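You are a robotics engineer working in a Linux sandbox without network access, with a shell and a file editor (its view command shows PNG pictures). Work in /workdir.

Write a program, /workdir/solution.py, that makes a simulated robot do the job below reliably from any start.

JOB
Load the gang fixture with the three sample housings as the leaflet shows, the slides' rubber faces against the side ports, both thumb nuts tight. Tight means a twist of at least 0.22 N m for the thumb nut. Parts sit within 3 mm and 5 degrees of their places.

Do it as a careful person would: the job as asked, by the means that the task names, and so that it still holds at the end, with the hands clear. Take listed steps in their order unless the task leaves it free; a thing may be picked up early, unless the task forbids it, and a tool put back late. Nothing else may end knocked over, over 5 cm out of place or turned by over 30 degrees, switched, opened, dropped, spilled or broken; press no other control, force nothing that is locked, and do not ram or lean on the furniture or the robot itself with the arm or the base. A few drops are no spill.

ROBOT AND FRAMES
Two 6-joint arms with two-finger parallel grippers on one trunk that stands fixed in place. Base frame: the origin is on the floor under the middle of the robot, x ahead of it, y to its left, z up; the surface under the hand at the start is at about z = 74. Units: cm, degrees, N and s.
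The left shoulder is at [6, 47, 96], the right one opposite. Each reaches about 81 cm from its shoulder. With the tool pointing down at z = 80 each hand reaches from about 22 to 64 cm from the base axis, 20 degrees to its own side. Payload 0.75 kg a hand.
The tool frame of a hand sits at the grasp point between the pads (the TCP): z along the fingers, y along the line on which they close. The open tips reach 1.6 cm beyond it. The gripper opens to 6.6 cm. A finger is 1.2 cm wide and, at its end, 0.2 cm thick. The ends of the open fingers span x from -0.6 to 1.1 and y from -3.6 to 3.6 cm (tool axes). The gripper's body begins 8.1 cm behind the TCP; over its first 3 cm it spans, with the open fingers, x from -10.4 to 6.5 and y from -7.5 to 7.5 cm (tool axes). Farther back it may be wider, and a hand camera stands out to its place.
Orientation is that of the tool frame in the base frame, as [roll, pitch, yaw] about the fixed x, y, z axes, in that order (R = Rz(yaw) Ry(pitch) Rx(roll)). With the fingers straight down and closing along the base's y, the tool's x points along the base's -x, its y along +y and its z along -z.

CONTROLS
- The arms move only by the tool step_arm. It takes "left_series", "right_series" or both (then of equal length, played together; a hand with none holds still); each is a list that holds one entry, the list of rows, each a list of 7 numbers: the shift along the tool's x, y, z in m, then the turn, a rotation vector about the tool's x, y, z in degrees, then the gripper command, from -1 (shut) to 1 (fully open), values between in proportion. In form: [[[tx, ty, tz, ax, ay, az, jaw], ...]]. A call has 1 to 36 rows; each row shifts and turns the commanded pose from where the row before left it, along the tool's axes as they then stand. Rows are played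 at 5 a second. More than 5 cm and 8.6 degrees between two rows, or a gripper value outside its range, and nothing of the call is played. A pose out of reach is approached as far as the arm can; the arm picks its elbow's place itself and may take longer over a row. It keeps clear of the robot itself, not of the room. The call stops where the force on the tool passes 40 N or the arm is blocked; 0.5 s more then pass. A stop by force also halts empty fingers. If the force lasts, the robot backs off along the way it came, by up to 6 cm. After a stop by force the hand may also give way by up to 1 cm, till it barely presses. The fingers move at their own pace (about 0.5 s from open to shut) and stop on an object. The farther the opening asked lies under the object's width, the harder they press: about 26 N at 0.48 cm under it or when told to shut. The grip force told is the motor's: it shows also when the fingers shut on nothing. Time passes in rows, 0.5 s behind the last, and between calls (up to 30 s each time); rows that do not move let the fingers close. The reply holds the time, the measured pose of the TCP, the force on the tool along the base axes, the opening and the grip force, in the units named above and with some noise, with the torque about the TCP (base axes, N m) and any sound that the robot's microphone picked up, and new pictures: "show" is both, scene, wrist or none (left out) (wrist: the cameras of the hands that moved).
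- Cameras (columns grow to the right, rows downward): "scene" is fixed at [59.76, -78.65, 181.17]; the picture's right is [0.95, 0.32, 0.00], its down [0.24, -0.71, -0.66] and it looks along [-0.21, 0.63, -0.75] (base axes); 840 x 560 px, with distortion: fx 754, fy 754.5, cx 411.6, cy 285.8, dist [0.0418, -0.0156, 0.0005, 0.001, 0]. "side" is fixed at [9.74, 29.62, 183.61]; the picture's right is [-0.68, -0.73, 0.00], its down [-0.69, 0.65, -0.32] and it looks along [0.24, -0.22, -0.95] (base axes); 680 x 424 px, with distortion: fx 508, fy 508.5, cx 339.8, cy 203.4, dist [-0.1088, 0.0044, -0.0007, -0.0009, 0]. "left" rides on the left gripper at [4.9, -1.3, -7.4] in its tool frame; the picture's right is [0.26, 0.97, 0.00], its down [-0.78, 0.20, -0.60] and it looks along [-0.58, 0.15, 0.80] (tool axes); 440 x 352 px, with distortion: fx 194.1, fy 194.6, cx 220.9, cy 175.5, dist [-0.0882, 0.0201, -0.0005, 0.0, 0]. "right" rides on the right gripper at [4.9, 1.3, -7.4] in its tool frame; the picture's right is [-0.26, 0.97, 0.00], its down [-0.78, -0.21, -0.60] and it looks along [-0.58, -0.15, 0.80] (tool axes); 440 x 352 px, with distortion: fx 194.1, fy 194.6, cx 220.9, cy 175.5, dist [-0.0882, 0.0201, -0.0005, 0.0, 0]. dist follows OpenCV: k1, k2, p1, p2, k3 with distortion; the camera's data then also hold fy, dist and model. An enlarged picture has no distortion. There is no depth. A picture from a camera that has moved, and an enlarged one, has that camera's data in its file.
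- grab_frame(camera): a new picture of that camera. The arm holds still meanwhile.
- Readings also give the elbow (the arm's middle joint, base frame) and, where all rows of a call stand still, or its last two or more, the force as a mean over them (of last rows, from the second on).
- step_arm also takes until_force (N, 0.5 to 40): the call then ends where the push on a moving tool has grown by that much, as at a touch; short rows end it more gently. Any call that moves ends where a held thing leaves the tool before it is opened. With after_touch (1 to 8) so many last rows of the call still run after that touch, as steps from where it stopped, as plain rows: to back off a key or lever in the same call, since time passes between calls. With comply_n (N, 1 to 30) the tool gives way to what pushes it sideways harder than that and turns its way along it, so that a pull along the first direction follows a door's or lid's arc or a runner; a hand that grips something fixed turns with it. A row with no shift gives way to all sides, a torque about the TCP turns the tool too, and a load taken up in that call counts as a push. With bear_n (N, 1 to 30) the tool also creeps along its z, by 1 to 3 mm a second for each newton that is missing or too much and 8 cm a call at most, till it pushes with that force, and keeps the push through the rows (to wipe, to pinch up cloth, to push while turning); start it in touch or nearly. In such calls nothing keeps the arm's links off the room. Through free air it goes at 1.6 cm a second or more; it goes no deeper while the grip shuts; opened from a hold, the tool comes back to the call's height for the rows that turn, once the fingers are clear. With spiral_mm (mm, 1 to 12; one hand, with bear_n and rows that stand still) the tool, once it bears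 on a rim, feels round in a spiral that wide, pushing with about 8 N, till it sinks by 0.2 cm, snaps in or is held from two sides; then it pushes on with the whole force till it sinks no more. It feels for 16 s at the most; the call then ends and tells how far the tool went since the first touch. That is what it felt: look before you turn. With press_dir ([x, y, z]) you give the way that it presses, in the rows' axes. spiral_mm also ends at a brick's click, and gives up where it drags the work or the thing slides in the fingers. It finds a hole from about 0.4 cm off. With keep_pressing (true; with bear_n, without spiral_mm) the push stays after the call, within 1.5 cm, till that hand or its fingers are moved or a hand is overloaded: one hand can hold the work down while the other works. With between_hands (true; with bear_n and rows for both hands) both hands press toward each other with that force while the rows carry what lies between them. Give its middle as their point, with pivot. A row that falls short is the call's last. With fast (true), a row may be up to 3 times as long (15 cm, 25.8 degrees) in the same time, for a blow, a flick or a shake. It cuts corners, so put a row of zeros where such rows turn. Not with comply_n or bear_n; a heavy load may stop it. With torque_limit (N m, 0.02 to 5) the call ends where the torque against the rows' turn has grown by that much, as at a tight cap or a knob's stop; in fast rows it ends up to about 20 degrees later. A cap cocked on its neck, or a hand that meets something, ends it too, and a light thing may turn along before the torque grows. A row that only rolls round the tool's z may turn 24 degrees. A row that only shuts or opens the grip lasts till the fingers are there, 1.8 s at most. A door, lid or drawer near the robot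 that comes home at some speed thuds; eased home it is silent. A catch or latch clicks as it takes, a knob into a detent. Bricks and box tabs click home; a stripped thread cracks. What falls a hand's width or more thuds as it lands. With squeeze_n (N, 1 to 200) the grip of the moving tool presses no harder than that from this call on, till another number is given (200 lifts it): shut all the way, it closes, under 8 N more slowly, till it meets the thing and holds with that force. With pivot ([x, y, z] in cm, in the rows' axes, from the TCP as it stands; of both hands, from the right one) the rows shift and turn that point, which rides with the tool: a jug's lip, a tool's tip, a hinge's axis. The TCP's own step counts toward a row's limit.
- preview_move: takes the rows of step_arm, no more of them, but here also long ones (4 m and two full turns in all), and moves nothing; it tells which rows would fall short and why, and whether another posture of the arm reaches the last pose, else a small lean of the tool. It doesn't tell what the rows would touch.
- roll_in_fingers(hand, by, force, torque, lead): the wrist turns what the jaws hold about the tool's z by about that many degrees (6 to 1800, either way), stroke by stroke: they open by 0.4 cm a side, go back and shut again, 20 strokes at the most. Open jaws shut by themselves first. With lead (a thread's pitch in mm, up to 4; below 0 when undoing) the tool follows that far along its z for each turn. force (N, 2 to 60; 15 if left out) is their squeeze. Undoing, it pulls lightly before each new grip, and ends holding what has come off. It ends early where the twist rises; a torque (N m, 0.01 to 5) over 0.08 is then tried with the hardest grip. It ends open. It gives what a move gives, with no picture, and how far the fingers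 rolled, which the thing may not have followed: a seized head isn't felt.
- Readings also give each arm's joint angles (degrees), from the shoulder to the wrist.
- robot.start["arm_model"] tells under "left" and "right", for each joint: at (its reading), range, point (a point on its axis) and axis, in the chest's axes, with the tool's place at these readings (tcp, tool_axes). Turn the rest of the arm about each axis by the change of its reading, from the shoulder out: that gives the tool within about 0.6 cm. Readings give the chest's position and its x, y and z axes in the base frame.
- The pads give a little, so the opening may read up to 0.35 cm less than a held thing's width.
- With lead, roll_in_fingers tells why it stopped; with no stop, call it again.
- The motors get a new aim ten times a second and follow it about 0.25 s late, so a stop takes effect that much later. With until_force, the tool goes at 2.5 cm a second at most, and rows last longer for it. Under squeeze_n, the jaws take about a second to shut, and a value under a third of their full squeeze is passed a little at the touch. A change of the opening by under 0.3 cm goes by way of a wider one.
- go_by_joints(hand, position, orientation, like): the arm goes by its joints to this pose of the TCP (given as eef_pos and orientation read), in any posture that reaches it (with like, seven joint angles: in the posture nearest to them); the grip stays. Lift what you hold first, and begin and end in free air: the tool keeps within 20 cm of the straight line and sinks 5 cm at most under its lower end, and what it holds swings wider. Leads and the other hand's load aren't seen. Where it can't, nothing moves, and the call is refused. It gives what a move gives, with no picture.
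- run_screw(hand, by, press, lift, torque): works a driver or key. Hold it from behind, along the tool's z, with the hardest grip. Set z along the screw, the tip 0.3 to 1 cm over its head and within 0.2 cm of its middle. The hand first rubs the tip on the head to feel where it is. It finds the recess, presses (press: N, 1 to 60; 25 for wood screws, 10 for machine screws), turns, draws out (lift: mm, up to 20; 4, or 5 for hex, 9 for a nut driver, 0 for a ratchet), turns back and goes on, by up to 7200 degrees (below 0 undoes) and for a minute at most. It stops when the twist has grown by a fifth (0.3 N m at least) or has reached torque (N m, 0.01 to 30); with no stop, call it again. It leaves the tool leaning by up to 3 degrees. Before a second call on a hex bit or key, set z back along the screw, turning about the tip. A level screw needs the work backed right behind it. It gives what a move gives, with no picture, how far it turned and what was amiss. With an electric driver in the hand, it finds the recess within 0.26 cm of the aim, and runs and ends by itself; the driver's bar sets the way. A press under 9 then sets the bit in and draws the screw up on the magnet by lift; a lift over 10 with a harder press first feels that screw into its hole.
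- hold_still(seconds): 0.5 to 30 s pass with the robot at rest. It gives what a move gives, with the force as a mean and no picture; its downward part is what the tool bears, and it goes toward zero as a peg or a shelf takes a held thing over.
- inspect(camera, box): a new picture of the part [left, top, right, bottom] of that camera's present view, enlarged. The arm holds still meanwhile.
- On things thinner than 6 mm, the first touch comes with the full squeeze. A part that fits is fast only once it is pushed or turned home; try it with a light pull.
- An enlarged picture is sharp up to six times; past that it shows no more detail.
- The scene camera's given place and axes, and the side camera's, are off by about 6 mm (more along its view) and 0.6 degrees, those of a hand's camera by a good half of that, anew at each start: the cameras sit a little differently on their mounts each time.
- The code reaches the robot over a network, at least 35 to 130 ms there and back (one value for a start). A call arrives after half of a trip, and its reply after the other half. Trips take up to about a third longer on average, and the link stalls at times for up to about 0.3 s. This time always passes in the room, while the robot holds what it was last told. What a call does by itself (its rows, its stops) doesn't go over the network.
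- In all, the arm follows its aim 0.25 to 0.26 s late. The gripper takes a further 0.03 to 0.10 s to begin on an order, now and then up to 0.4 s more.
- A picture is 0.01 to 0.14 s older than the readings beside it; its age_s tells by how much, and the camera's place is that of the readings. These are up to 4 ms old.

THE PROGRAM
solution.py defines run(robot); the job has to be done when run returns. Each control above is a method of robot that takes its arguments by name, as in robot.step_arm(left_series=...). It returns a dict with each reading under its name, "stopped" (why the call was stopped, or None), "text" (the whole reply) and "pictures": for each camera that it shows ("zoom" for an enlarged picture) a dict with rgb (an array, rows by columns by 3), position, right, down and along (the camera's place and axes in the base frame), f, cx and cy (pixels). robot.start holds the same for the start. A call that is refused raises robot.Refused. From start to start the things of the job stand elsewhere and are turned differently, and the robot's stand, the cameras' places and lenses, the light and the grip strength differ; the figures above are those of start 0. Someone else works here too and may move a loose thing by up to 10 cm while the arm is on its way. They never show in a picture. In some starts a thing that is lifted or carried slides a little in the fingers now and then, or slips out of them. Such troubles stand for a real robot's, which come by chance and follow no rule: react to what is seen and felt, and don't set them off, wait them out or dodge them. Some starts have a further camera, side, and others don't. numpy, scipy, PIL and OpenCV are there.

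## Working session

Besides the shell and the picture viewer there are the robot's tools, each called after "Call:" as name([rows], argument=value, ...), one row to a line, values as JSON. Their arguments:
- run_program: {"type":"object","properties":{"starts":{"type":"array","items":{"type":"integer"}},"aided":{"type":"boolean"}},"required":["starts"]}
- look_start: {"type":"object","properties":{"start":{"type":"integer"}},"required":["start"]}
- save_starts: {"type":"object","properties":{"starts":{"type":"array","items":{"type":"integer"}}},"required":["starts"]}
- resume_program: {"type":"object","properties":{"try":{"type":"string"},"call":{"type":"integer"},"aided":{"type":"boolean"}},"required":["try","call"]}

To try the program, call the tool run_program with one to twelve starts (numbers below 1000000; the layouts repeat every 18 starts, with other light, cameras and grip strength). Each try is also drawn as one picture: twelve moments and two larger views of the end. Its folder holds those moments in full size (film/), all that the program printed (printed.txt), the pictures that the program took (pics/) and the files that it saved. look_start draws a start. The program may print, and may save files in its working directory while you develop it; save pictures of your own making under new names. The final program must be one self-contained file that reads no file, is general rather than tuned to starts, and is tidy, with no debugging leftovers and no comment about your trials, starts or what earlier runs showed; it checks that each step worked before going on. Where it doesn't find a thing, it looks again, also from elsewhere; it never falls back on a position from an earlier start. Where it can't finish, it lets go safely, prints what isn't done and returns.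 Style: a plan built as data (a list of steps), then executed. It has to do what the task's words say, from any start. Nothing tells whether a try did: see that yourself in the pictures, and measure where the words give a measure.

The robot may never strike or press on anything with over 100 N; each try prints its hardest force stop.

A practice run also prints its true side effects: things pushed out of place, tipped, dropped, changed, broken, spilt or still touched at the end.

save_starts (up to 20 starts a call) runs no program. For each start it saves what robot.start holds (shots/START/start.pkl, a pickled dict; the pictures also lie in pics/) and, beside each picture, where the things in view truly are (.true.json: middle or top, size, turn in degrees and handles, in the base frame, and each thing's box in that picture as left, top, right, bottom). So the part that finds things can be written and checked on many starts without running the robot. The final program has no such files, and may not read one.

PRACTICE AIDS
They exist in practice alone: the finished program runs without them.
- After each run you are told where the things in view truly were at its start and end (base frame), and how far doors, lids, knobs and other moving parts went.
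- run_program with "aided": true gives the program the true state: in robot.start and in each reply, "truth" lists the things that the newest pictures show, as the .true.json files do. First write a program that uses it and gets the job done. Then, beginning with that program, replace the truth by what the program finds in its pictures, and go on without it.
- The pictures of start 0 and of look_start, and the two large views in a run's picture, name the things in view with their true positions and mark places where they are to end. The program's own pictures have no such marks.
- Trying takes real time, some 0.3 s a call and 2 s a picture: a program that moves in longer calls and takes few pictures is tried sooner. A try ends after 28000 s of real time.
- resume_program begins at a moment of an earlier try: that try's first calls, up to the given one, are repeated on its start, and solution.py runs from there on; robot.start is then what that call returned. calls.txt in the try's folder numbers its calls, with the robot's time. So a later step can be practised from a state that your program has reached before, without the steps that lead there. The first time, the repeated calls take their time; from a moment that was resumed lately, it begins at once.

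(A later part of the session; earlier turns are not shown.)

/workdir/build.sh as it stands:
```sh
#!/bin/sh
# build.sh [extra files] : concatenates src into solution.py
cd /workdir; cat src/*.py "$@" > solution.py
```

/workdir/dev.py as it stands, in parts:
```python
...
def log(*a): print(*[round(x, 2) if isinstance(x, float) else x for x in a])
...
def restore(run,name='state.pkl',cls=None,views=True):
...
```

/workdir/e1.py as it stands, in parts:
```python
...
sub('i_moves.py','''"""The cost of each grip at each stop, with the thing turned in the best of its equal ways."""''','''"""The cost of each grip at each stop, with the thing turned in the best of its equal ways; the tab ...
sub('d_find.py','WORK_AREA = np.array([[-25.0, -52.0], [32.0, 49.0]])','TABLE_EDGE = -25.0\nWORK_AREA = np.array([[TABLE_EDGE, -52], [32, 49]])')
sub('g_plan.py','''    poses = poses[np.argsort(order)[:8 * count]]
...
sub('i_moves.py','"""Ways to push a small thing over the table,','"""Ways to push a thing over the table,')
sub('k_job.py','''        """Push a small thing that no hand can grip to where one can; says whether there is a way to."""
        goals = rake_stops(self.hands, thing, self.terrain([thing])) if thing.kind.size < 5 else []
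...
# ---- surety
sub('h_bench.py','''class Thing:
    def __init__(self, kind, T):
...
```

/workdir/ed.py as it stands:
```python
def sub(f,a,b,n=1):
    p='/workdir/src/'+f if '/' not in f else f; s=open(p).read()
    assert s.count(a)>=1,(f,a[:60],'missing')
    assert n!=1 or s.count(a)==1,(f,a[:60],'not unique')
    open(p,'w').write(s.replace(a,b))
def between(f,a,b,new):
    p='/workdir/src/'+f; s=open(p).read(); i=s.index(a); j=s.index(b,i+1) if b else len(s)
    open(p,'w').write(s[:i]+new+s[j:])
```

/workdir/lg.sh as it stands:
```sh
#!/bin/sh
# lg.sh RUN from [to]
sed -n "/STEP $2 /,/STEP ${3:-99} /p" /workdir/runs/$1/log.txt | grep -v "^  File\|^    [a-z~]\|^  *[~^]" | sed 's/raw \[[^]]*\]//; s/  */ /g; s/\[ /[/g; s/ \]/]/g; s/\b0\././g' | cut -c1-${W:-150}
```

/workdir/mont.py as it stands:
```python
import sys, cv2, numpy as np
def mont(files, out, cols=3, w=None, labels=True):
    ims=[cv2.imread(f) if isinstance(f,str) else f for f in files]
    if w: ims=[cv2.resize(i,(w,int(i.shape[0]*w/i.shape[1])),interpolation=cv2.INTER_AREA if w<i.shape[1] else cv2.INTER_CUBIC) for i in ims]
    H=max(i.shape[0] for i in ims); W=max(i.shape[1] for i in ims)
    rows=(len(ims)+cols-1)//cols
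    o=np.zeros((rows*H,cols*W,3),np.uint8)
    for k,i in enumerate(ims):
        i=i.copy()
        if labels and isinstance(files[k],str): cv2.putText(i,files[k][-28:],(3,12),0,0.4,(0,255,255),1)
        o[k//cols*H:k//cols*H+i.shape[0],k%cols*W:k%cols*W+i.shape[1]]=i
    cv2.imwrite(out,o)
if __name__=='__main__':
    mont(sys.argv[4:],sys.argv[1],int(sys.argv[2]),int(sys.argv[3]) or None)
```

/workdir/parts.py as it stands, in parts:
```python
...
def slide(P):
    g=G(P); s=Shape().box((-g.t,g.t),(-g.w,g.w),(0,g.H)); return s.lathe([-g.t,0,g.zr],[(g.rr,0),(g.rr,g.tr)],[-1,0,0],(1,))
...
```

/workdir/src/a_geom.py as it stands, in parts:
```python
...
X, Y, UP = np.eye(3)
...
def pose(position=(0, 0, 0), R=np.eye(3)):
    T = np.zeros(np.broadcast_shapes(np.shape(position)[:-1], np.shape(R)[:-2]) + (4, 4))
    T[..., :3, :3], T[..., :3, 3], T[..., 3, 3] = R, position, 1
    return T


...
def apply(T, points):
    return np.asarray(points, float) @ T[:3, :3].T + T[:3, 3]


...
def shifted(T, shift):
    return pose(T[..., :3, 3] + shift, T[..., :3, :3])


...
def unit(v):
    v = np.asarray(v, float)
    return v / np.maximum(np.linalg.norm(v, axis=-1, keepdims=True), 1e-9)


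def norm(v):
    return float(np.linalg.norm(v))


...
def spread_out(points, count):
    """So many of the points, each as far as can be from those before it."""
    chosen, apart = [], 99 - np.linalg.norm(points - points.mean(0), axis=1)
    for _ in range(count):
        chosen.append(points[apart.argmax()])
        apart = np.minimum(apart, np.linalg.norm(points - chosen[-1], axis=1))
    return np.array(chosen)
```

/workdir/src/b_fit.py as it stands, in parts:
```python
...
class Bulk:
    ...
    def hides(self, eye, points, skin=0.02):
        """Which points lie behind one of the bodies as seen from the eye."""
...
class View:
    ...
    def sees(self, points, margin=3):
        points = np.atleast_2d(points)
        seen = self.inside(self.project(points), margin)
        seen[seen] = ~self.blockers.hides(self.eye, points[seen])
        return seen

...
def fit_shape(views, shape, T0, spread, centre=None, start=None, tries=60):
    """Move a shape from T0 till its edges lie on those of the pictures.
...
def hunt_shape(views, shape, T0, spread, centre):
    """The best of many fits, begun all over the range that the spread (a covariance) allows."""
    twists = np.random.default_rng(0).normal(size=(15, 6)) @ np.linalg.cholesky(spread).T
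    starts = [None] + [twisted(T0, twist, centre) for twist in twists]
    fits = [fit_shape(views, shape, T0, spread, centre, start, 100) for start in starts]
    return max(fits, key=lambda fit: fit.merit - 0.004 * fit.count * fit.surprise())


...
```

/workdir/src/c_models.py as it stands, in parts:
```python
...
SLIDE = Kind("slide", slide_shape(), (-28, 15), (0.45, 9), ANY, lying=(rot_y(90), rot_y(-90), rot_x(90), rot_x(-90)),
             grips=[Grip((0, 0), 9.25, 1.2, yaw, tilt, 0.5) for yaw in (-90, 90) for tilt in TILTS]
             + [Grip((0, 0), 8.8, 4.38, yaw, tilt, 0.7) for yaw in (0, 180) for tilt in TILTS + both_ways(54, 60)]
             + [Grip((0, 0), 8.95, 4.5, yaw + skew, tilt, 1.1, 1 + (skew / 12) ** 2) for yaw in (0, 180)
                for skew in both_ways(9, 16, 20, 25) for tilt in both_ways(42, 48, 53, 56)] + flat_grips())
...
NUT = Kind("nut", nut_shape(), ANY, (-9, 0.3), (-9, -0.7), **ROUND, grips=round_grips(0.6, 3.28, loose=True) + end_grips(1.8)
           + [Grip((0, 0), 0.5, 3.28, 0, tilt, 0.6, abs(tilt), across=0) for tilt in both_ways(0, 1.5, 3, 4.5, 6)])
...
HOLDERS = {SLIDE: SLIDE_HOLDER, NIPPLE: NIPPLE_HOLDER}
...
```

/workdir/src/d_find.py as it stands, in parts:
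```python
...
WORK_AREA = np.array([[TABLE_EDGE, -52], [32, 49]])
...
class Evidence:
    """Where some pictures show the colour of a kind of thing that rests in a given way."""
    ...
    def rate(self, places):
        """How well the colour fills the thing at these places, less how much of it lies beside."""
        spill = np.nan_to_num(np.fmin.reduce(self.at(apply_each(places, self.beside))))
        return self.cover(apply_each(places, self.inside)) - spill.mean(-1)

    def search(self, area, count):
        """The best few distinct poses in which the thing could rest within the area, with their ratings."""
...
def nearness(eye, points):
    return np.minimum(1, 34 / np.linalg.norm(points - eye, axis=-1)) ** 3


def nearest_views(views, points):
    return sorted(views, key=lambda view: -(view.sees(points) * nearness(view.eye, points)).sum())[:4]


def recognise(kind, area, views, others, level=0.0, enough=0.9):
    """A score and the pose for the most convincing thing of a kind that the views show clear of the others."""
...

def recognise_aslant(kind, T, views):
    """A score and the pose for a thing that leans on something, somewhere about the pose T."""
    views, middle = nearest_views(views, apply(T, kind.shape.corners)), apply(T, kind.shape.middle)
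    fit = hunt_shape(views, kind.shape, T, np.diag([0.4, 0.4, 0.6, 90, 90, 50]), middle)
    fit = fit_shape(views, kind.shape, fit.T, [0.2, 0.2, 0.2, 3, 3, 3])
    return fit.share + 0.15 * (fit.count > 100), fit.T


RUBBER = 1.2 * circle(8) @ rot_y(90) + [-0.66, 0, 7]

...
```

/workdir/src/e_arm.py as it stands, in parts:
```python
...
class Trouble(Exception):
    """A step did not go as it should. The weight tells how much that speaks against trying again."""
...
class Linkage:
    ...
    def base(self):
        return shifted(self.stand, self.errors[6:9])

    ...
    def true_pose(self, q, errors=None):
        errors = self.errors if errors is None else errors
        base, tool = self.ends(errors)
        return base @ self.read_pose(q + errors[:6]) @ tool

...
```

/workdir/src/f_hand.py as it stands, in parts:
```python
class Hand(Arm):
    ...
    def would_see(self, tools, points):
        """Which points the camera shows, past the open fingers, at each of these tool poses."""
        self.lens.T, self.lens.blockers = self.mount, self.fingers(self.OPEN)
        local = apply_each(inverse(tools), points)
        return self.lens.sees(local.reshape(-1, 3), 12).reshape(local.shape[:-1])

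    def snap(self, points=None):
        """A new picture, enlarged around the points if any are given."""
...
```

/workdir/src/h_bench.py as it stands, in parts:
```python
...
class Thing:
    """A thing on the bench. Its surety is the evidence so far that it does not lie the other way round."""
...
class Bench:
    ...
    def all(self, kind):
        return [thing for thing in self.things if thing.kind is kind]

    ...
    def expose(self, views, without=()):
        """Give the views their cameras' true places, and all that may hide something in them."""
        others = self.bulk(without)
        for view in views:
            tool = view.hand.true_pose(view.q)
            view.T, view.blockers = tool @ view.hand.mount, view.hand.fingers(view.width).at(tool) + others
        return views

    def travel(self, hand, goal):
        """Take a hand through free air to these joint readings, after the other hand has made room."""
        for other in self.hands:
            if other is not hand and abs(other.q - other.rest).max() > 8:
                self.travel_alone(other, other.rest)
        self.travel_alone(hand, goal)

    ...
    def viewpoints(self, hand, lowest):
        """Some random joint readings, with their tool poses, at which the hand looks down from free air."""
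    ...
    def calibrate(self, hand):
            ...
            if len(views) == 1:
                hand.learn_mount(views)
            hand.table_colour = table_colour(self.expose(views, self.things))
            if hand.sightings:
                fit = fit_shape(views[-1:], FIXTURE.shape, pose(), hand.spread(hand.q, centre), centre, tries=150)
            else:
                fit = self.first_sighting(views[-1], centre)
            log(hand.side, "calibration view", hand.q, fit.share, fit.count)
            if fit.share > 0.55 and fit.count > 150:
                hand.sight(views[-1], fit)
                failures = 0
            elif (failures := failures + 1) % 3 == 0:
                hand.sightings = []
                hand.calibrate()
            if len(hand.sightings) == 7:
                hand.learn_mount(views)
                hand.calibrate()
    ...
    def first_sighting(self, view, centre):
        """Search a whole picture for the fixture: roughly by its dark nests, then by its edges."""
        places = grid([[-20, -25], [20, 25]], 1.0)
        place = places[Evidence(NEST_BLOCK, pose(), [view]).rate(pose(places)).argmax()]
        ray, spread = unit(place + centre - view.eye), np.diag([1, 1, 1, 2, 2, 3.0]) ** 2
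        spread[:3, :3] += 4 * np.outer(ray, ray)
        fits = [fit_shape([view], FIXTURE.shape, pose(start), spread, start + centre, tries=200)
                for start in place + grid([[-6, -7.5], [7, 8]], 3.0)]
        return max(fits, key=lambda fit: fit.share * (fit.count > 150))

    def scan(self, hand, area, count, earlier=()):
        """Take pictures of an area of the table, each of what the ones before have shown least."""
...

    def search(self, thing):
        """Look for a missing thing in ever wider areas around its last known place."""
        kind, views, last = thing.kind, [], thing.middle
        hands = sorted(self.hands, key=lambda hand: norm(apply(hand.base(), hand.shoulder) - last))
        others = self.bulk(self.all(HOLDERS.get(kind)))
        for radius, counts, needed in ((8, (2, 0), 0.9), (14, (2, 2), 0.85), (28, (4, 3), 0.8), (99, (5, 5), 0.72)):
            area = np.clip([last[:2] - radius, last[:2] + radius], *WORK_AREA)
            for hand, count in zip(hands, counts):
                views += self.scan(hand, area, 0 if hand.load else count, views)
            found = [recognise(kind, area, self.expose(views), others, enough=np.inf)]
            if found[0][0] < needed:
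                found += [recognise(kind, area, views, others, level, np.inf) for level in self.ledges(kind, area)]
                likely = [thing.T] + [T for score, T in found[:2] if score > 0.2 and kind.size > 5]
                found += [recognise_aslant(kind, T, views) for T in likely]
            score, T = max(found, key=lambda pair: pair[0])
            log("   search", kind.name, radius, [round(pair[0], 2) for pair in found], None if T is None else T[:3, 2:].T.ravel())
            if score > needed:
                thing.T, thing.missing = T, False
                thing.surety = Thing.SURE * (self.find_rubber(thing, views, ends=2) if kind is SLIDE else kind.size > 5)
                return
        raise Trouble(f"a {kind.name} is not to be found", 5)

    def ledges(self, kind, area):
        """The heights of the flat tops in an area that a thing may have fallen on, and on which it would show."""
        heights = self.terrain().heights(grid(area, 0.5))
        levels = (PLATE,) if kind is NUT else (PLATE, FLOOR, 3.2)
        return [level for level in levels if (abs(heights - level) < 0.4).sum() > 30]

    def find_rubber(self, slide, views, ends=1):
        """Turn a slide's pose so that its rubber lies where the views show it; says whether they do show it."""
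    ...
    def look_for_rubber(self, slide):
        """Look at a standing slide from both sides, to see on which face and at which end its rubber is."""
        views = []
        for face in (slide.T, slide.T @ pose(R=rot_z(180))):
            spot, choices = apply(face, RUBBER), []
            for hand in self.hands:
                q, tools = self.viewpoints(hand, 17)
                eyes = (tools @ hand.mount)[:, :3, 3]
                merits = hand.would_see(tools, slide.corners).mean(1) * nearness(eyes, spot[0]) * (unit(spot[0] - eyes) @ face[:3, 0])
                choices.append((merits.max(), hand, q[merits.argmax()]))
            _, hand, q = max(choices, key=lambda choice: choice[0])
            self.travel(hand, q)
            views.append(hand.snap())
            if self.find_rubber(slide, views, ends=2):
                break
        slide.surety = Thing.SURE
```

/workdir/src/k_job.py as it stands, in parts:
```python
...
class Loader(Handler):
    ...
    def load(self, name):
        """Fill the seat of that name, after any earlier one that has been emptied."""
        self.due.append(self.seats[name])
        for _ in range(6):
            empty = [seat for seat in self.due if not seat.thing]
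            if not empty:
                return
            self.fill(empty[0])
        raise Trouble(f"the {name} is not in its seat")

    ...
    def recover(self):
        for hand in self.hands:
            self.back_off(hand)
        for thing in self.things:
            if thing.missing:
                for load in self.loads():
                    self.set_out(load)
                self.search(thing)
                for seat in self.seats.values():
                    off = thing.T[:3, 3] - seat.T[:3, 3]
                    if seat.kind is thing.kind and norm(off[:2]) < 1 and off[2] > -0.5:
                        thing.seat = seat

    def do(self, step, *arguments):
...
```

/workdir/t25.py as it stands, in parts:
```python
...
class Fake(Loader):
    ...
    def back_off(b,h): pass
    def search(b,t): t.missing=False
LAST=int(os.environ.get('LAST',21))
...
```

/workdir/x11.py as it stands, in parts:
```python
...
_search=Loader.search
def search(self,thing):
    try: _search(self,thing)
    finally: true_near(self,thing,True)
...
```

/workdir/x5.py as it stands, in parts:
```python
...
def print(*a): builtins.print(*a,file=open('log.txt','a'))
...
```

```bash
cd /workdir && cat t48.py; V=1 timeout 500 python3 t48.py slide 039_start12 2>&1 | tail -30; cat dev.py
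```

```text
# replay locate() on saved views: t48.py KIND RUN...
from dev import *
import sys,re,dev,builtins
kinds=sys.argv[1].split(','); V=int(os.environ.get('V',1)); tot={}
class H: pass
for run in sys.argv[2:]:
    b=restore(run,cls=Loader); old={}; b.expose=lambda vs,w=():vs
    for l in open(f'runs/{run}/log.txt',errors='ignore'):
        m=re.match(r'\s+look (\d+) (.+) (\d) \[(.*)\] (\S+) (\d+)',l)
        if m: old.setdefault((int(m[1]),m[2]),[]).append((float(m[5]),int(m[6])))
    for v in b.views:
        if not hasattr(v,'fitted') or v.fitted[0] not in kinds: continue
        kind=KINDS[v.fitted[0]]; T0=v.fitted[1]; tool=v.hand.true_pose(v.q); v.blockers=Bulk.of(*v.fitted[3]); v.hand.q=v.q
        pad=apply(tool,np.array([.3,0,1.1])); held=kind.shape.bulk.at(T0).gaps(pad[None],2)[0]<.5
        put=not held and T0[2,3]>1.5
        t=Thing(kind,T0)
        if held: t.held=pose(); t.grip=H(); t.grip.pad=np.array([.3,0,1.1])
        out=[]; dev.log=lambda *a:out.append(a[4:]); Told=v.fitted[2]
        f=b.locate(t,v,IN_FINGERS if held else ON_FIXTURE if kind is FIXTURE else JUST_PUT if put else ON_TABLE,T0); v.blurred={}
        o=old.get((v.number,kind.name),[(0,0)]); tot.setdefault((kind.name,'H' if held else 'P' if put else 'T'),[]).append((o[0][0],out[0][1],o[0][1],out[0][2]))
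        wide=f is not None and len(out)>1 and f.share==out[1][1] and f.share!=out[0][1]
        ch=displacement(kind,Told,f.T) if f else (9,9)
        if V>1 or V and (ch[0]>.2 or ch[1]>1.5): print(run[4:],v.number,kind.name,'H' if held else 'P' if put else 'T',o[-2:],'->',*[f'{a:.2f} {c} {t.round(1)} {s:.0f} |' for t,a,c,s in out],'WIDE'*int(wide),np.round(ch,1))
for k,x in tot.items():
    x=np.array(x); print(k,len(x),'old',np.percentile(x[:,0],[5,25,50]),'new',np.percentile(x[:,1],[5,25,50]),'counts',np.percentile(x[:,2],[5,50]),np.percentile(x[:,3],[5,50]))
start12 16 slide H [(0.46, 75), (0.67, 126)] -> 0.88 46 [-0.  -0.1 -0.1  0.  -0.3  0.2] 1 | 0.80 52 [-0.  -0.1  0.1 -6.7 -1.4  0.4] 1 |  [0.5 5.1]
start12 25 slide H [(0.57, 108), (0.69, 121)] -> 0.52 23 [-0.   0.  -0.   0.  -0.1  0. ] 0 | 0.80 44 [ 0.   0.1 -0.4 -9.4 -0.3  1.1] 2 | WIDE [0.5 7.6]
start12 28 slide H [(0.54, 84), (0.66, 107)] -> 0.50 24 [ 0.  -0.1 -0.  -0.  -0.1  0.1] 1 | 0.76 47 [ 0.2 -0.1  0.4  5.   0.2 -0.8] 4 | WIDE [0.6 6.1]
start12 32 slide H [(0.48, 65), (0.66, 111)] -> 0.56 25 [ 0.   0.1 -0.2  0.4 -0.1  0. ] 3 | 0.59 48 [  0.1   0.1  -0.1 -17.9  -0.   -0.9] 1 | WIDE [ 0.9 16.4]
start12 33 slide H [(0.24, 39), (0.53, 107)] -> 0.29 18 [ 0.   0.1 -0.   0.  -0.1  0. ] 1 | 0.51 31 [ 0.2 -0.3  0.2 -1.2 -0.8 -0.5] 1 | WIDE [1.8 6.8]
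start12 34 slide H [(0.53, 112), (0.58, 100)] -> 0.34 22 [ 0.  -0.   0.1  0.1 -0.1  0.2] 0 | 0.60 34 [ 0.1  0.1 -0.5  2.4  1.7  0.2] 2 | WIDE [0.7 2.9]
start12 35 slide H [(0.44, 96), (0.47, 99)] -> 0.29 19 [-0.   0.   0.1  0.1 -0.   0.1] 0 | 0.55 32 [ 0.1  0.3 -0.5 14.   5.3 -1.3] 5 | WIDE [ 1.3 14.9]
start12 36 slide H [(0.46, 100), (0.52, 114)] -> 0.31 21 [ 0.   0.1  0.   0.3 -0.  -0.1] 1 | 0.69 49 [  0.3  -0.3  -0.1 -17.7  -3.4   0.1] 6 | WIDE [ 1.8 18.2]
start12 37 slide H [(0.36, 72), (0.48, 96)] -> 0.28 18 [-0.   0.1 -0.   0.6  0.2 -0. ] 3 | 0.36 26 [ -0.1   0.   -0.4 -15.3  -4.6  -0.8] 10 |  [9 9]
('slide', 'T') 1 old [0.64 0.64 0.64] new [0.95 0.95 0.95] counts [238. 238.] [108. 108.]
('slide', 'H') 15 old [0.32 0.46 0.54] new [0.28 0.32 0.56] counts [ 57.2 108. ] [18. 25.]
import os
os.environ['OMP_NUM_THREADS']=os.environ['OPENBLAS_NUM_THREADS']='1'
from scipy.optimize import least_squares
import glob, pickle, json, time
for f in sorted(glob.glob('/workdir/src/[a-z]_*.py')): exec(compile(open(f).read(),f,'exec'))
from mont import mont
def overlay(view,shape,T,k=1,col=(0,255,0),im=None,gamma=0.6,step=2.):
    if im is None:
        im=(255*(view.rgb/255.)**gamma).astype(np.uint8)[...,::-1].copy()
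        im=cv2.resize(im,None,fx=k,fy=k,interpolation=cv2.INTER_CUBIC)
    _,px,_=shape.visible_edges(view,T,step)
    for u in (px+.5)*k-.5:
        im[int(round(u[1]))%im.shape[0],int(round(u[0]))%im.shape[1]]=col
    return im
def load(p): return pickle.load(open(p,'rb'))
np.set_printoptions(precision=2,suppress=True,linewidth=170)
def bundle(make,P,free,items,reaches=(6,4,3,2,2),psig=0.15,step=4.,verbose=True):
    """items: dicts with view,T,sig ; refines P (dict) and the poses."""
    P=dict(P); P00=dict(P)
    for it in items: it.setdefault('T0',it['T'].copy()); it.setdefault('tw',np.zeros(6))
    for reach in reaches:
        S=make(P); Ss=[make({**P,k:P[k]+1e-5}) for k in free]; n=len(free); N=n+6*len(items)
        blocks=[]
        for i,it in enumerate(items):
            v,T=it['view'],it['T']; eye=apply(inverse(T),v.eye); sp=step*v.pixel_size(apply(T,S.middle))*1.00137
            X,D=S.edges(eye,sp); keep=v.inside(v.project(apply(T,X)),3)
            keep[keep]=~S.bulk.hides(eye,X[keep])&~v.blockers.hides(v.eye,apply(T,X[keep]))
            px=v.project(apply(T,X[keep])); nr=unit(v.project(apply(T,(X+.01*D)[keep]))-px)[:,::-1]*[1,-1]
            J=np.zeros((len(px),n+6))
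            for j,Sj in enumerate(Ss):
                Xj=Sj.edges(eye,sp)[0]
                if len(Xj)==len(X): J[:,j]=((v.project(apply(T,Xj[keep]))-px)*nr).sum(1)/1e-5
            for j in range(6): J[:,n+j]=((v.project(apply(twisted(it['T0'],it['tw']+.001*np.eye(6)[j],it['T0'][:3,3]),X[keep]))-px)*nr).sum(1)/.001
            blocks.append((np.r_[:n,n+6*i:n+6*i+6],J,*v.edge_peaks(px,nr,reach+1,1))); v.blurred={}
            if not len(px): blocks.pop()
        pr=np.r_[np.full(n,psig),np.concatenate([it['sig'] for it in items])]**-2.
        cur=np.r_[[P[k]-P00[k] for k in free],np.concatenate([it['tw'] for it in items])]; d=np.zeros(N)
        for width in np.geomspace(.6*reach,.3*reach,4):
            H=np.diag(pr); g=-pr*cur; sh=[]
            for idx,J,off,st in blocks:
                miss=off-(J@d[idx])[:,None]; W=st*np.exp(-.5*(miss/width)**2); b=np.arange(len(J)),W.argmax(1); w=W[b]/(2*width)**2
                H[np.ix_(idx,idx)]+=J.T@(J*w[:,None]); g[idx]+=J.T@(w*off[b]); sh.append(((abs(miss[b])<1.1)&(st[b]>.33)).mean())
            d=np.linalg.solve(H,g)
        for j,k in enumerate(free): P[k]+=d[j]
        for i,it in enumerate(items): it['tw']=it['tw']+d[n+6*i:n+6*i+6]; it['T']=twisted(it['T0'],it['tw'],it['T0'][:3,3]); it['share']=sh[i]
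        if verbose: print(reach,np.mean(sh))
    sd=np.sqrt(np.diag(np.linalg.inv(H)))
    print(', '.join(f'{k}={P[k]:.3f}'+(f'(?{sd[j]:.2f})' if sd[j]>.02 else '') for j,k in enumerate(free)))
    return P
def log(*a): print(*[round(x, 2) if isinstance(x, float) else x for x in a])
KINDS={k.name:k for k in globals().values() if isinstance(k,Kind)}
class FakeRobot:
    def __init__(s,n=0): s.start=load(f'/workdir/shots/{n}/start.pkl')
    def grab_frame(s,camera): return dict(pictures={camera:s.start['pictures'][camera]})
def restore(run,name='state.pkl',cls=None,views=True):
    S=load(f'/workdir/runs/{run}/{name}'); b=(cls or Bench)(FakeRobot()); H={h.side:h for h in b.hands}
    for k,d in S['hands'].items(): H[k].__dict__.update(d)
    if run.startswith('016'):
        for h in b.hands: h.stand=shifted(h.stand,0.2*UP)
    if os.path.exists(f'/workdir/runs/{run}/views.pkl') and views:
        F=open(f'/workdir/runs/{run}/views.pkl','rb')
        try:
            while 1: d=pickle.load(F); d['rgb']=cv2.imdecode(d.pop('jpg'),1); S['views'].append(d)
        except EOFError: pass
    for d in S['views']:
        v=View.__new__(View); v.__dict__.update(d); v.hand=H[d['side']]; v.blurred={}; v.blockers=Bulk(); b.views.append(v)
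    b.things=[Thing(KINDS[n],T) for n,T,_ in S['things']]; b.extra=S['extra']
    return b
FIX={**{s:(47,11) for s in(0,2,8,9,13,15,16)},**{s:(57,1) for s in(1,3,7,11,14)},5:(52,6),10:(52,6),4:(47,6),6:(47,21),12:(42,6),17:(42,6)}
NAMES={'sample housing':(HOUSING,180),'blanking slide':(SLIDE,90),'clamp bar':(BAR,90),'sealing sleeve':(SLEEVE,0),'test nipple':(NIPPLE,0),'thumb nut':(NUT,0)}
def true_things(s):
    from vis import truth
    out=[]; F=np.r_[FIX[s%18],74]
    for t in truth(s%18):
        if t['name'] in NAMES:
            k,y=NAMES[t['name']]; T=pose(np.r_[t['centre'][:2],t['foot_top_z'][0]]-F,rot_z(t['yaw']+y))
            if t.get('tilt',0)>45: T=pose(np.r_[t['centre'][:2],74]-F,rot_z(t['yaw']+90))@k.rests[1]
            out.append(Thing(k,T))
    return out
LEAF={1:(12.26,-10.27,3),4:(15.13,13,0),6:(21.8,-10.8,0),9:(20.17,-9.88,-3),13:(20.55,-8.08,1),17:(16.3,1.67,8),0:(16.8,5.2,-2),2:(24.6,-.2,0),3:(16.2,6.2,7),5:(20.2,1.8,-15),7:(18.5,-9.9,3),8:(22.1,8.3,-5),10:(20.3,7.4,-3),11:(24.4,.8,0),12:(21,-2.5,11),14:(21.1,4.8,-8),15:(20.1,4,-2),16:(18,11.4,7)}
def true_bench(s,cls=None):
    s%=18
    b=(cls or Bench)(FakeRobot()); b.surveyed=True
    for h in b.hands: h.stand=pose(-np.r_[FIX[s],74]); h.q=h.rest.copy(); h.keep_elbow_within(SHELF_EDGE-5.5)
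    TT=true_things(s); sl=np.array([t.T for t in TT if t.kind is SLIDE]); L=LEAF[s]
    for t in TT:
        if t.T[2,2]<.5: t.T=twisted(t.T,np.r_[0,0,0,0,0,180.],t.middle)
    b.things+=TT+[Thing(LEAFLET,pose([*L[:2],0],rot_z(L[2]))),Thing(SLIDE_HOLDER,pose(sl[:,:3,3].mean(0)*[1,1,0],sl[0,:3,:3])),Thing(NIPPLE_HOLDER,pose([-1.4,-32.1,0] if s==4 else [2,-33,0]))]
    return b
class Obj: pass
def part_views(kind):
    out=[]
    for d in load('/workdir/tmp/parts.pkl'):
        if d['fitted'][0]==kind:
            v=View.__new__(View); v.__dict__.update(d); v.rgb=cv2.imdecode(d['png'],1); v.blockers=Bulk.of(*d['fitted'][3]); v.hand=Obj(); v.hand.table_colour=d['table']; v.hand.tool=d['tool']; out.append(v)
    return out
```

```bash
cd /workdir && W=140 ./lg.sh 039_start3 15 | grep -a 'TRUTH\|!!\|search\|carry' | head -24; echo; W=140 ./lg.sh 039_start1 19 | grep -a 'TRUTH\|!!\|search\|carry\|STEP' | head -60
```

```text
 carry right nipple [-5.07 -43.96 .] to None [-22. -4. .] sweep None tilt 0 yaw 90 w 2.2 cost 7.34 t 694.1
 TRUTH nipple centre [-21.8 -3.8 1.8] believed [-21.89 -3.88 1.82] foot .0 yaw -148.0 tilt 0
 carry left nipple [-21.89 -3.88 -.03] to left nipple [-.97 9. 9.94] sweep None tilt 10 yaw 90 w 2.2 cost 1.1 t 659.3
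 TRUTH nipple centre [8.1 -23.9 1.8] believed [-21.75 -3.8 1.86] foot .0 yaw -76.0 tilt 0
 TRUTH nipple centre [10.4 -39. 1.8] believed [-21.75 -3.8 1.86] foot .0 yaw 66.0 tilt 0
 TRUTH nipple centre [-46.7 -16.8 -68.3] believed [-21.75 -3.8 1.86] foot -69.9 yaw 10.0 tilt 98
!! load: the left arm was stopped: stopped in row 7 (left hand): the held thing left the tool; the commanded pose is now the measured one t 
!! a nipple has left the fingers t 758.5
 search nipple 8 [.0, .0, .7] [-.05 .05 1. -13.51 -.42 14.01]
 search nipple 14 [.0, .0, .29] [-.05 .1 .99 -12.7 -.33 14.75]
 search nipple 28 [.22, .0, .21, .13] [.77 -.64 . 7.24 -23.95 1.1]
 search nipple 99 [.0, .17, .27, .2, .13] [.5 -.87 . 6.34 -21.8 3.3]
 TRUTH nipple centre [8.1 -23.9 1.8] believed [-13.15 -.17 16.24] foot .0 yaw -76.0 tilt 0
 TRUTH nipple centre [10.4 -39. 1.8] believed [-13.15 -.17 16.24] foot .0 yaw 66.0 tilt 0
 TRUTH nipple centre [-46.6 -16.9 -68.3] believed [-13.15 -.17 16.24] foot -69.6 yaw 45.0 tilt 90
!! load: a nipple is not to be found t 895.8
 search nipple 8 [.0, .0, .69] [.01 -. 1. -13.6 -.17 14.]
 search nipple 14 [.0, .0, .44] [.03 .06 1. -11.93 .03 14.47]
 search nipple 28 [.0, .0, .05, .26] [.02 .06 1. -11.91 -.45 14.45]
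 search nipple 99 [.0, .0, .34, .16, .26] [.62 -.78 . 8.35 -37.02 3.3]
 TRUTH nipple centre [8.1 -23.9 1.8] believed [-13.15 -.17 16.24] foot .0 yaw -76.0 tilt 0
 TRUTH nipple centre [10.4 -39. 1.8] believed [-13.15 -.17 16.24] foot .0 yaw 66.0 tilt 0
 TRUTH nipple centre [-46.6 -16.9 -68.3] believed [-13.15 -.17 16.24] foot -69.6 yaw 45.0 tilt 90
!! load: a nipple is not to be found t 1067.5

STEP 19 load right nut t 1185.9 cpu 430.04 MB 215
 carry left nut [-15.67 26.98 .] to None [-20.5 -1. .] sweep None tilt 0 yaw 90 w 3.28 cost 12.77 t 1185.9
 TRUTH nut centre [-20.3 -1. .9] believed [-20.33 -.98 .86] foot .0 yaw -149.0 tilt 0
 carry right nut [-20.33 -.98 -.04] to right nut [-1.03 -15.5 14.48] sweep None tilt 5 yaw 90 w 3.28 cost 6.23 t 1150.7
 TRUTH nut centre [-17.2 6.4 .9] believed [-20.33 -.98 .86] foot .0 yaw -148.0 tilt 0
 TRUTH nut centre [-10.9 34.9 .9] believed [-20.33 -.98 .86] foot .0 yaw -27.0 tilt 0
!! load: a nut is not where it was t 1228.5
 search nut 8 [1.07] [. . 1. -17.09 6.59 .]
 TRUTH nut centre [-17.2 6.4 .9] believed [-17.09 6.59 .9] foot .0 yaw -148.0 tilt 0
 TRUTH nut centre [-10.9 34.9 .9] believed [-17.09 6.59 .9] foot .0 yaw -27.0 tilt 0
 carry left nut [-17.09 6.59 .] to None [-20.5 -1. .] sweep None tilt 10 yaw 90 w 3.28 cost 12.68 t 1243.9
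 TRUTH nut centre [-20.4 -1.2 .9] believed [-20.45 -1.13 .89] foot .0 yaw -164.0 tilt 0
 carry right nut [-20.45 -1.13 -.01] to right nut [-1.03 -15.5 14.48] sweep None tilt 5 yaw 90 w 3.28 cost 6.2 t 1237.8
 TRUTH nut centre [-1. -15.5 14.8] believed [-1.03 -15.5 15.38] foot 13.9 yaw 154.0 tilt 0
STEP 20 load left nut t 1413.1 cpu 450.89 MB 215
 carry left nut [-10.72 34.93 .] to left nut [-1.03 15.5 14.48] sweep None tilt 0 yaw 90 w 3.28 cost 1.69 t 1274.8
 TRUTH nut centre [9. 26.9 1.7] believed [-1.03 15.5 15.38] foot -.5 yaw -104.0 tilt 58
 TRUTH nut centre [-1. -15.5 14.8] believed [-1.03 15.5 15.38] foot 13.9 yaw 154.0 tilt 0
!! load: a nut is not on its stud t 1496.2
 search nut 8 [.24, .65, .57] [-.01 1. . -2.59 12.11 3.05]
 search nut 14 [1.1] [. . 1. 9.3 29.01 .]
 TRUTH nut centre [9.3 29. .9] believed [9.3 29.01 .9] foot .0 yaw 173.0 tilt 0
 TRUTH nut centre [-1. -15.5 14.8] believed [9.3 29.01 .9] foot 13.9 yaw 154.0 tilt 0
 carry left nut [9.3 29.01 .] to None [-2.5 26. .] sweep None tilt 20 yaw 90 w 3.28 cost 9.41 t 1524.8
 TRUTH nut centre [-2.6 26.1 .9] believed [-2.7 26.04 .77] foot .0 yaw 129.0 tilt 0
 carry left nut [-2.7 26.04 -.13] to left nut [-1.03 15.5 14.48] sweep None tilt 0 yaw 90 w 3.28 cost 1.66 t 1566.5
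 TRUTH nut centre [-1. 15.5 14.8] believed [-1.03 15.5 15.38] foot 13.9 yaw 120.0 tilt 0
STEP 21 tighten left nut t 1697.4 cpu 476.85 MB 223
!! tighten: a nut is not on its stud t 1749.6
 search nut 8 [.91] [.01 -1. . 6.45 19.78 1.65]
 TRUTH nut centre [-1. 15.5 14.7] believed [6.47 18.88 1.65] foot 13.7 yaw 43.0 tilt 0
 TRUTH nut centre [-1. -15.5 14.8] believed [6.47 18.88 1.65] foot 13.9 yaw 154.0 tilt 0
 carry left slide [6.65 9. 2.2] to None [4.17 21.1 .7] sweep [5.7 . .] tilt 42 yaw -110 w 4.5 cost 22.39 t 1759.5
 TRUTH slide centre [4.3 20.9 12.4] believed [4.92 20.77 12.2] foot 7.1 yaw -108.0 tilt 1
 TRUTH slide centre [6.6 . 7.5] believed [4.92 20.77 12.2] foot 2.2 yaw -90.0 tilt 0
 TRUTH slide centre [6.6 -9. 7.5] believed [4.92 20.77 12.2] foot 2.2 yaw -90.0 tilt 0
!! tighten: the slide has slid in the fingers t 1808.8
 carry left slide [5.39 20.35 6.94] to None [-20.5 27.5 .] sweep None tilt 36 yaw -112 w 4.5 cost 19.15 t 1811.8
 TRUTH slide centre [6.6 . 7.5] believed [-20.5 27.5 5.3] foot 2.2 yaw -90.0 tilt 0
 TRUTH slide centre [6.6 -9. 7.5] believed [-20.5 27.5 5.3] foot 2.2 yaw -90.0 tilt 0
 TRUTH slide centre [-67.5 37.2 -71.8] believed [-20.5 27.5 5.3] foot -74.0 yaw -156.0 tilt 90
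!! tighten: a slide is not where it was t 1835.2
 search slide 8 [.0, .07] [-.13 -. .99 -20.31 27.33 .64]
 search slide 14 [.0, .0, .05] [-.17 .01 .99 -20.29 27.38 -.15]
 search slide 28 [.0, .0, .05] [-.18 -. .98 -20.15 27.46 -.05]
 search slide 99 [.0, .0, .0, .0, .05] [-.18 -. .98 -20.15 27.46 -.05]
 TRUTH slide centre [6.6 . 7.5] believed [-20.5 27.5 5.3] foot 2.2 yaw -90.0 tilt 0
 TRUTH slide centre [6.6 -9. 7.5] believed [-20.5 27.5 5.3] foot 2.2 yaw -90.0 tilt 0
 TRUTH slide centre [-67.5 37.2 -71.8] believed [-20.5 27.5 5.3] foot -74.0 yaw -156.0 tilt 90
!! tighten: a slide is not to be found t 1956.4
 search slide 8 [.0, .0] [-.09 .02 1. -20.12 27.4 .01]
 search slide 14 [.0, .0, .06] [-.14 .01 .99 -19.9 27.67 .14]
 search slide 28 [.0, .0, .06] [-.14 .01 .99 -19.9 27.67 .14]
 search slide 99 [.0, .0, .0, .0, .06] [-.14 .01 .99 -19.9 27.67 .14]
 TRUTH slide centre [6.6 . 7.5] believed [-20.5 27.5 5.3] foot 2.2 yaw -90.0 tilt 0
 TRUTH slide centre [6.6 -9. 7.5] believed [-20.5 27.5 5.3] foot 2.2 yaw -90.0 tilt 0
 TRUTH slide centre [-67.5 37.2 -71.8] believed [-20.5 27.5 5.3] foot -74.0 yaw -156.0 tilt 90
!! tighten: a slide is not to be found t 2105.6
 search slide 8 [.0, .08] [-.19 .19 .96 -20.21 26.52 .43]
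 search slide 14 [.0, .0, .07] [-.12 .12 .99 -20.31 27.07 .04]
```

```bash
cd /workdir && cp -r src src_ctx12 && cat > e2.py <<'EOF'
from ed import *
between('d_find.py','def recognise_aslant','RUBBER =','''def judge(kind, T, views):
    """A score and the fitted pose for a thing that lies about as in pose T."""
    views = nearest_views(views, apply(T, kind.shape.corners))
    fit = fit_shape(views, kind.shape, T, [0.25, 0.25, 0.3, 3, 3, 3], tries=100)
    rating = float(Evidence(kind, fit.T, views).rate(pose()[None])[0])
    log("   judge", kind.name, fit.T[:3, 3], rating, fit.share, fit.count)
    return fit.share + 0.3 * rating - 0.3 * (fit.count < 20 or rating < 0.1), fit.T


def recognise_aslant(kind, T, views):
    """A score and the pose for a thing that leans on something, somewhere about the pose T."""
    near, middle = nearest_views(views, apply(T, kind.shape.corners)), apply(T, kind.shape.middle)
    return judge(kind, hunt_shape(near, kind.shape, T, np.diag([0.4, 0.4, 0.6, 90, 90, 50]), middle).T, views)


''')
between('h_bench.py','    def search(self, thing):','    def ledges','''    def search(self, thing, seats):
        """Look for a missing thing in ever wider areas around its last known place, and in these seats."""
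        kind, views, last = thing.kind, [], thing.middle
        hands = sorted(self.hands, key=lambda hand: norm(apply(hand.base(), hand.shoulder) - last))
        others = self.bulk(self.all(HOLDERS.get(kind)))
        for radius, counts, needed in ((8, (2, 0), 0.9), (14, (2, 2), 0.85), (28, (4, 3), 0.8), (99, (5, 5), 0.75)):
            area = np.clip([last[:2] - radius, last[:2] + radius], *WORK_AREA)
            for hand, count in zip(hands, counts):
                views += self.scan(hand, area, 0 if hand.load else count, views)
            found = [recognise(kind, area, self.expose(views), others, enough=np.inf)]
            if found[0][0] < 1:
                found += [recognise(kind, area, views, others, level, np.inf) for level in self.ledges(kind, area)]
                likely = [thing.T] + [T for score, T in found[:2] if score > 0.2 and kind.size > 5]
                found += [recognise_aslant(kind, T, views) for T in likely] + [judge(kind, seat.T, views) for seat in seats]
            log("   search", kind.name, radius, [round(pair[0], 2) for pair in found])
            for score, T in sorted(found, key=lambda pair: -pair[0])[:2]:
                if 0.65 < score < 1:
                    views += self.expose([self.look_at(apply(T, kind.shape.corners))])
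                    score = judge(kind, T, views)[0]
                if score > needed:
                    log("   found", T[:3, 2:].T.ravel())
                    thing.T, thing.missing = T, False
                    thing.surety = Thing.SURE * (self.find_rubber(thing, views, ends=2) if kind is SLIDE else kind.size > 5)
                    return
        raise Trouble(f"a {kind.name} is not to be found", 5)

    def look_at(self, points, along=-UP, without=()):
        """An enlarged picture of these points, by the hand that can best look at them about along this direction."""
        middle, bulk, choices = points.mean(0), self.bulk(without), []
        for hand in self.hands:
            q, tools = self.viewpoints(hand, 17)
            eyes = (tools @ hand.mount)[:, :3, 3]
            merits = hand.would_see(tools, spread_out(points, 12)).mean(1) * nearness(eyes, middle) * (1 + unit(middle - eyes) @ along)
            choices += [(merits[k] * (1.1 - bulk.hides(eyes[k], points).mean()), hand, q[k]) for k in np.argsort(-merits)[:25] if not hand.load]
        _, hand, q = max(choices, key=lambda choice: choice[0])
        self.travel(hand, q)
        return hand.snap(middle + 1.2 * (points - middle))

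''')
between('h_bench.py','            spot, choices = apply(face, RUBBER), []','            if self.find_rubber(slide, views, ends=2):','''            views.append(self.look_at(slide.corners, 3 * face[:3, 0], [slide]))
''')
sub('k_job.py','''                self.search(thing)
                for seat in self.seats.values():
                    off = thing.T[:3, 3] - seat.T[:3, 3]
                    if seat.kind is thing.kind and norm(off[:2]) < 1 and off[2] > -0.5:
                        thing.seat = seat
''','''                seats = [seat for seat in self.due if seat.kind is thing.kind and not seat.thing]
                self.search(thing, seats)
                for seat in seats:
                    off = thing.T[:3, 3] - seat.T[:3, 3]
                    if norm(off[:2]) < 1 and off[2] > -1.4:
                        thing.seat, seat.thing = seat, (thing if thing.wrench and off[2] < 0 else None)
''')
sub('k_job.py','''        self.due.append(self.seats[name])
''','''        if self.seats[name] not in self.due:
            self.due.append(self.seats[name])
''')
sub('h_bench.py','fit.share > 0.55 and fit.count > 150','fit.share > 0.55 and fit.count > 100')
sub('h_bench.py','(fit.count > 150)','(fit.count > 100)')
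EOF
python3 e2.py && cat ed.py && grep -n "def spread_out" -A12 src/a_geom.py && sed -i 's/def search(self,thing):/def search(self,thing,seats):/; s/try: _search(self,thing)/try: _search(self,thing,seats)/' x11.py && sed -i 's/def search(b,t):/def search(b,t,s):/' t25.py && grep -ah "calibration view" runs/03[3-9]*/log.txt | head -30
```

```text
def sub(f,a,b,n=1):
    p='/workdir/src/'+f if '/' not in f else f; s=open(p).read()
    assert s.count(a)>=1,(f,a[:60],'missing')
    assert n!=1 or s.count(a)==1,(f,a[:60],'not unique')
    open(p,'w').write(s.replace(a,b))
def between(f,a,b,new):
    p='/workdir/src/'+f; s=open(p).read(); i=s.index(a); j=s.index(b,i+1) if b else len(s)
    open(p,'w').write(s[:i]+new+s[j:])
116:def spread_out(points, count):
117-    """So many of the points, each as far as can be from those before it."""
118-    chosen, apart = [], 99 - np.linalg.norm(points - points.mean(0), axis=1)
119-    for _ in range(count):
120-        chosen.append(points[apart.argmax()])
121-        apart = np.minimum(apart, np.linalg.norm(points - chosen[-1], axis=1))
122-    return np.array(chosen)
left calibration view [-29.39  24.82  57.57 -33.43  86.58 -97.09] 0.71 698
left calibration view [-71.89  14.6   89.87  48.11  73.44  30.47] 0.71 811
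left calibration view [ -7.6   43.55  47.3  -22.25  94.94  78.35] 0.6 477
left calibration view [-74.14  11.86 102.64  53.51  61.58  92.34] 0.69 1000
left calibration view [ -8.78   7.12  97.06   2.01  30.77 115.06] 0.6 467
left calibration view [-72.45  36.65  60.95  46.32  86.99 109.7 ] 0.71 1154
left calibration view [-19.43  24.24  86.81 -44.89  54.13  12.57] 0.68 979
right calibration view [ 68.04  27.92  50.06 -40.16 111.79 -38.03] 0.71 696
right calibration view [ 23.31  23.7   71.94  41.43  49.61 125.96] 0.7 801
right calibration view [-7.08 23.46 81.67 45.87 83.32 -7.31] 0.68 628
right calibration view [ 61.17  28.68  82.76 -20.78  29.05 120.37] 0.77 1132
right calibration view [ 61.61  47.38  45.01 -49.97 104.36 -29.78] 0.76 1058
right calibration view [ 68.13  50.15  42.18 -49.19  97.7  -20.15] 0.81 1170
right calibration view [  27.25   37.81   53.96   14.5    72.3  -110.1 ] 0.72 796
left calibration view [-29.61  24.12  59.03 -33.43  85.46 -96.74] 0.62 718
left calibration view [-74.77  31.7   53.2   38.75 108.13  39.27] 0.65 848
left calibration view [  5.62  17.53  95.01 -21.38 107.81  58.63] 0.63 459
left calibration view [-70.16  24.95  82.03  36.08  74.35 117.43] 0.75 1403
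left calibration view [  5.21  12.39 104.76 -46.06  65.38 -96.05] 0.62 697
left calibration view [-65.02  14.02  91.72  20.15  65.96 -25.32] 0.68 1065
left calibration view [-18.49  46.72  45.26 -18.35 110.65  62.75] 0.63 746
right calibration view [ 31.24  26.29  72.47  41.91  53.98 111.9 ] 0.77 968
right calibration view [ 72.12  11.57  86.16 -24.69  75.4  -21.73] 0.72 875
right calibration view [  4.27  25.89  84.54  41.56  85.97 -33.01] 0.68 496
right calibration view [ 74.45  15.39 101.15 -40.13  76.2  -13.79] 0.75 913
right calibration view [61.34 50.28 32.73 -2.36 94.56 83.88] 0.73 1152
right calibration view [53.61 28.37 82.24 41.76 38.56 89.94] 0.78 1178
right calibration view [ 29.85  43.79  50.54  43.61  74.88 115.57] 0.76 1176
left calibration view [-29.61  23.97  59.1  -33.49  85.69 -96.87] 0.73 821
left calibration view [-75.    32.19  52.45  38.82 108.23  39.37] 0.71 851
```

```bash
cd /workdir && cat > t57.py <<'EOF'
from dev import *
import sys,dev
for run in sys.argv[1:]:
    b=restore(run,cls=Loader); b.surveyed=True
    vs=[v for v in b.views if not hasattr(v,'fitted') and v.f[0]<250][-4:]
    print(run,[v.number for v in vs])
    for t in b.things:
        if t.kind.grips:
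            b.expose(vs,[t])
            if sum(v.sees(t.corners).mean() for v in vs)>.5:
                t0=time.time(); s,T=judge(t.kind,t.T,vs); s2,T2=judge(t.kind,shifted(t.T,np.array([3.,3,0])),vs)
                print(t.kind.name,t.T[:3,3],round(s,2),'off:',round(s2,2),round(time.time()-t0,2))
    b.travel=lambda h,q:print('travel',h.side,q,h.true_pose(q)[:3,3])
    for h in b.hands: h.snap=lambda p:None
    t0=time.time(); b.look_at(b.all(NUT)[0].corners); print(time.time()-t0)
EOF
python3 t57.py 039_start7 039_start5 2>&1 | grep -v judge
```

```text
039_start7 [41, 42, 43, 44]
housing [ 4.79 26.96  2.99] 0.93 off: 0.12 0.37
housing [-4.49 40.33  3.21] 0.88 off: 0.07 0.3
nut [-16.21  25.91   0.  ] 0.9 off: -0.19 0.2
travel left [-5.19  4.58 94.98 -3.41 80.41 -4.  ] [-13.28  41.48  26.49]
0.21208834648132324
039_start5 [99, 100, 101, 102]
housing [-1.5 -9.   2.2] 0.95 off: 0.54 0.33
housing [-1.5  9.   2.2] 0.8 off: -0.0 0.29
slide [ 6.65 -9.    2.2 ] 1.0 off: -0.19 0.22
slide [6.65 0.   2.2 ] 0.85 off: -0.18 0.18
sleeve [-0.97 -9.    9.3 ] 0.92 off: 0.14 0.21
nipple [ 14.19 -17.54   1.1 ] 1.0 off: -0.04 0.21
nipple [-0.97  9.    9.94] 0.66 off: -0.23 0.18
nipple [-0.97  0.    9.94] 0.49 off: 0.13 0.2
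travel left [-48.35  15.29  98.34  37.01 105.44  73.69] [-17.53  25.66  25.14]
0.21305418014526367
```

```bash
cd /workdir && tail -5 tmp/mem.txt; sort -k3 -n tmp/mem.txt | tail -3; for s in 1 2 3 5 7 10 11 12 14 17; do grep -a '^STEP' runs/039_start$s/log.txt | tail -1; done; ./build.sh xlog.py x11.py && python3 -c "import solution" && rm -f log.txt views.pkl
```

```text
10:25:25 Mem: 3984 267 3807 13 66 3716 0.00 0.00 0.00 1/126 16097
10:25:55 Mem: 3984 267 3807 13 66 3716 0.00 0.00 0.00 1/126 16103
10:26:25 Mem: 3984 267 3807 13 66 3716 0.00 0.00 0.00 1/126 16109
10:26:55 Mem: 3984 267 3807 13 66 3716 0.00 0.00 0.00 1/126 16115
10:27:26 Mem: 3984 267 3807 13 66 3716 0.00 0.00 0.00 2/126 16121
10:26:25 Mem: 3984 267 3807 13 66 3716 0.00 0.00 0.00 1/126 16109
10:26:55 Mem: 3984 267 3807 13 66 3716 0.00 0.00 0.00 1/126 16115
10:27:26 Mem: 3984 267 3807 13 66 3716 0.00 0.00 0.00 2/126 16121
STEP 21 tighten left nut t 1697.4 cpu 476.85 MB 223
STEP 17 load right nipple t 1424.9 cpu 236.41 MB 327
STEP 15 load left nipple t 694.1 cpu 116.33 MB 204
STEP 17 load right nipple t 1189.2 cpu 358.59 MB 279
STEP 7 load middle housing t 124.0 cpu 29.03 MB 142
STEP 11 load right slide t 1604.5 cpu 806.16 MB 322
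STEP 25 park t 2221.5 cpu 469.2 MB 333
STEP 9 load middle slide t 133.7 cpu 27.52 MB 144
STEP 25 park t 1433.8 cpu 201.34 MB 205
STEP 25 park t 1273.1 cpu 169.5 MB 200
```

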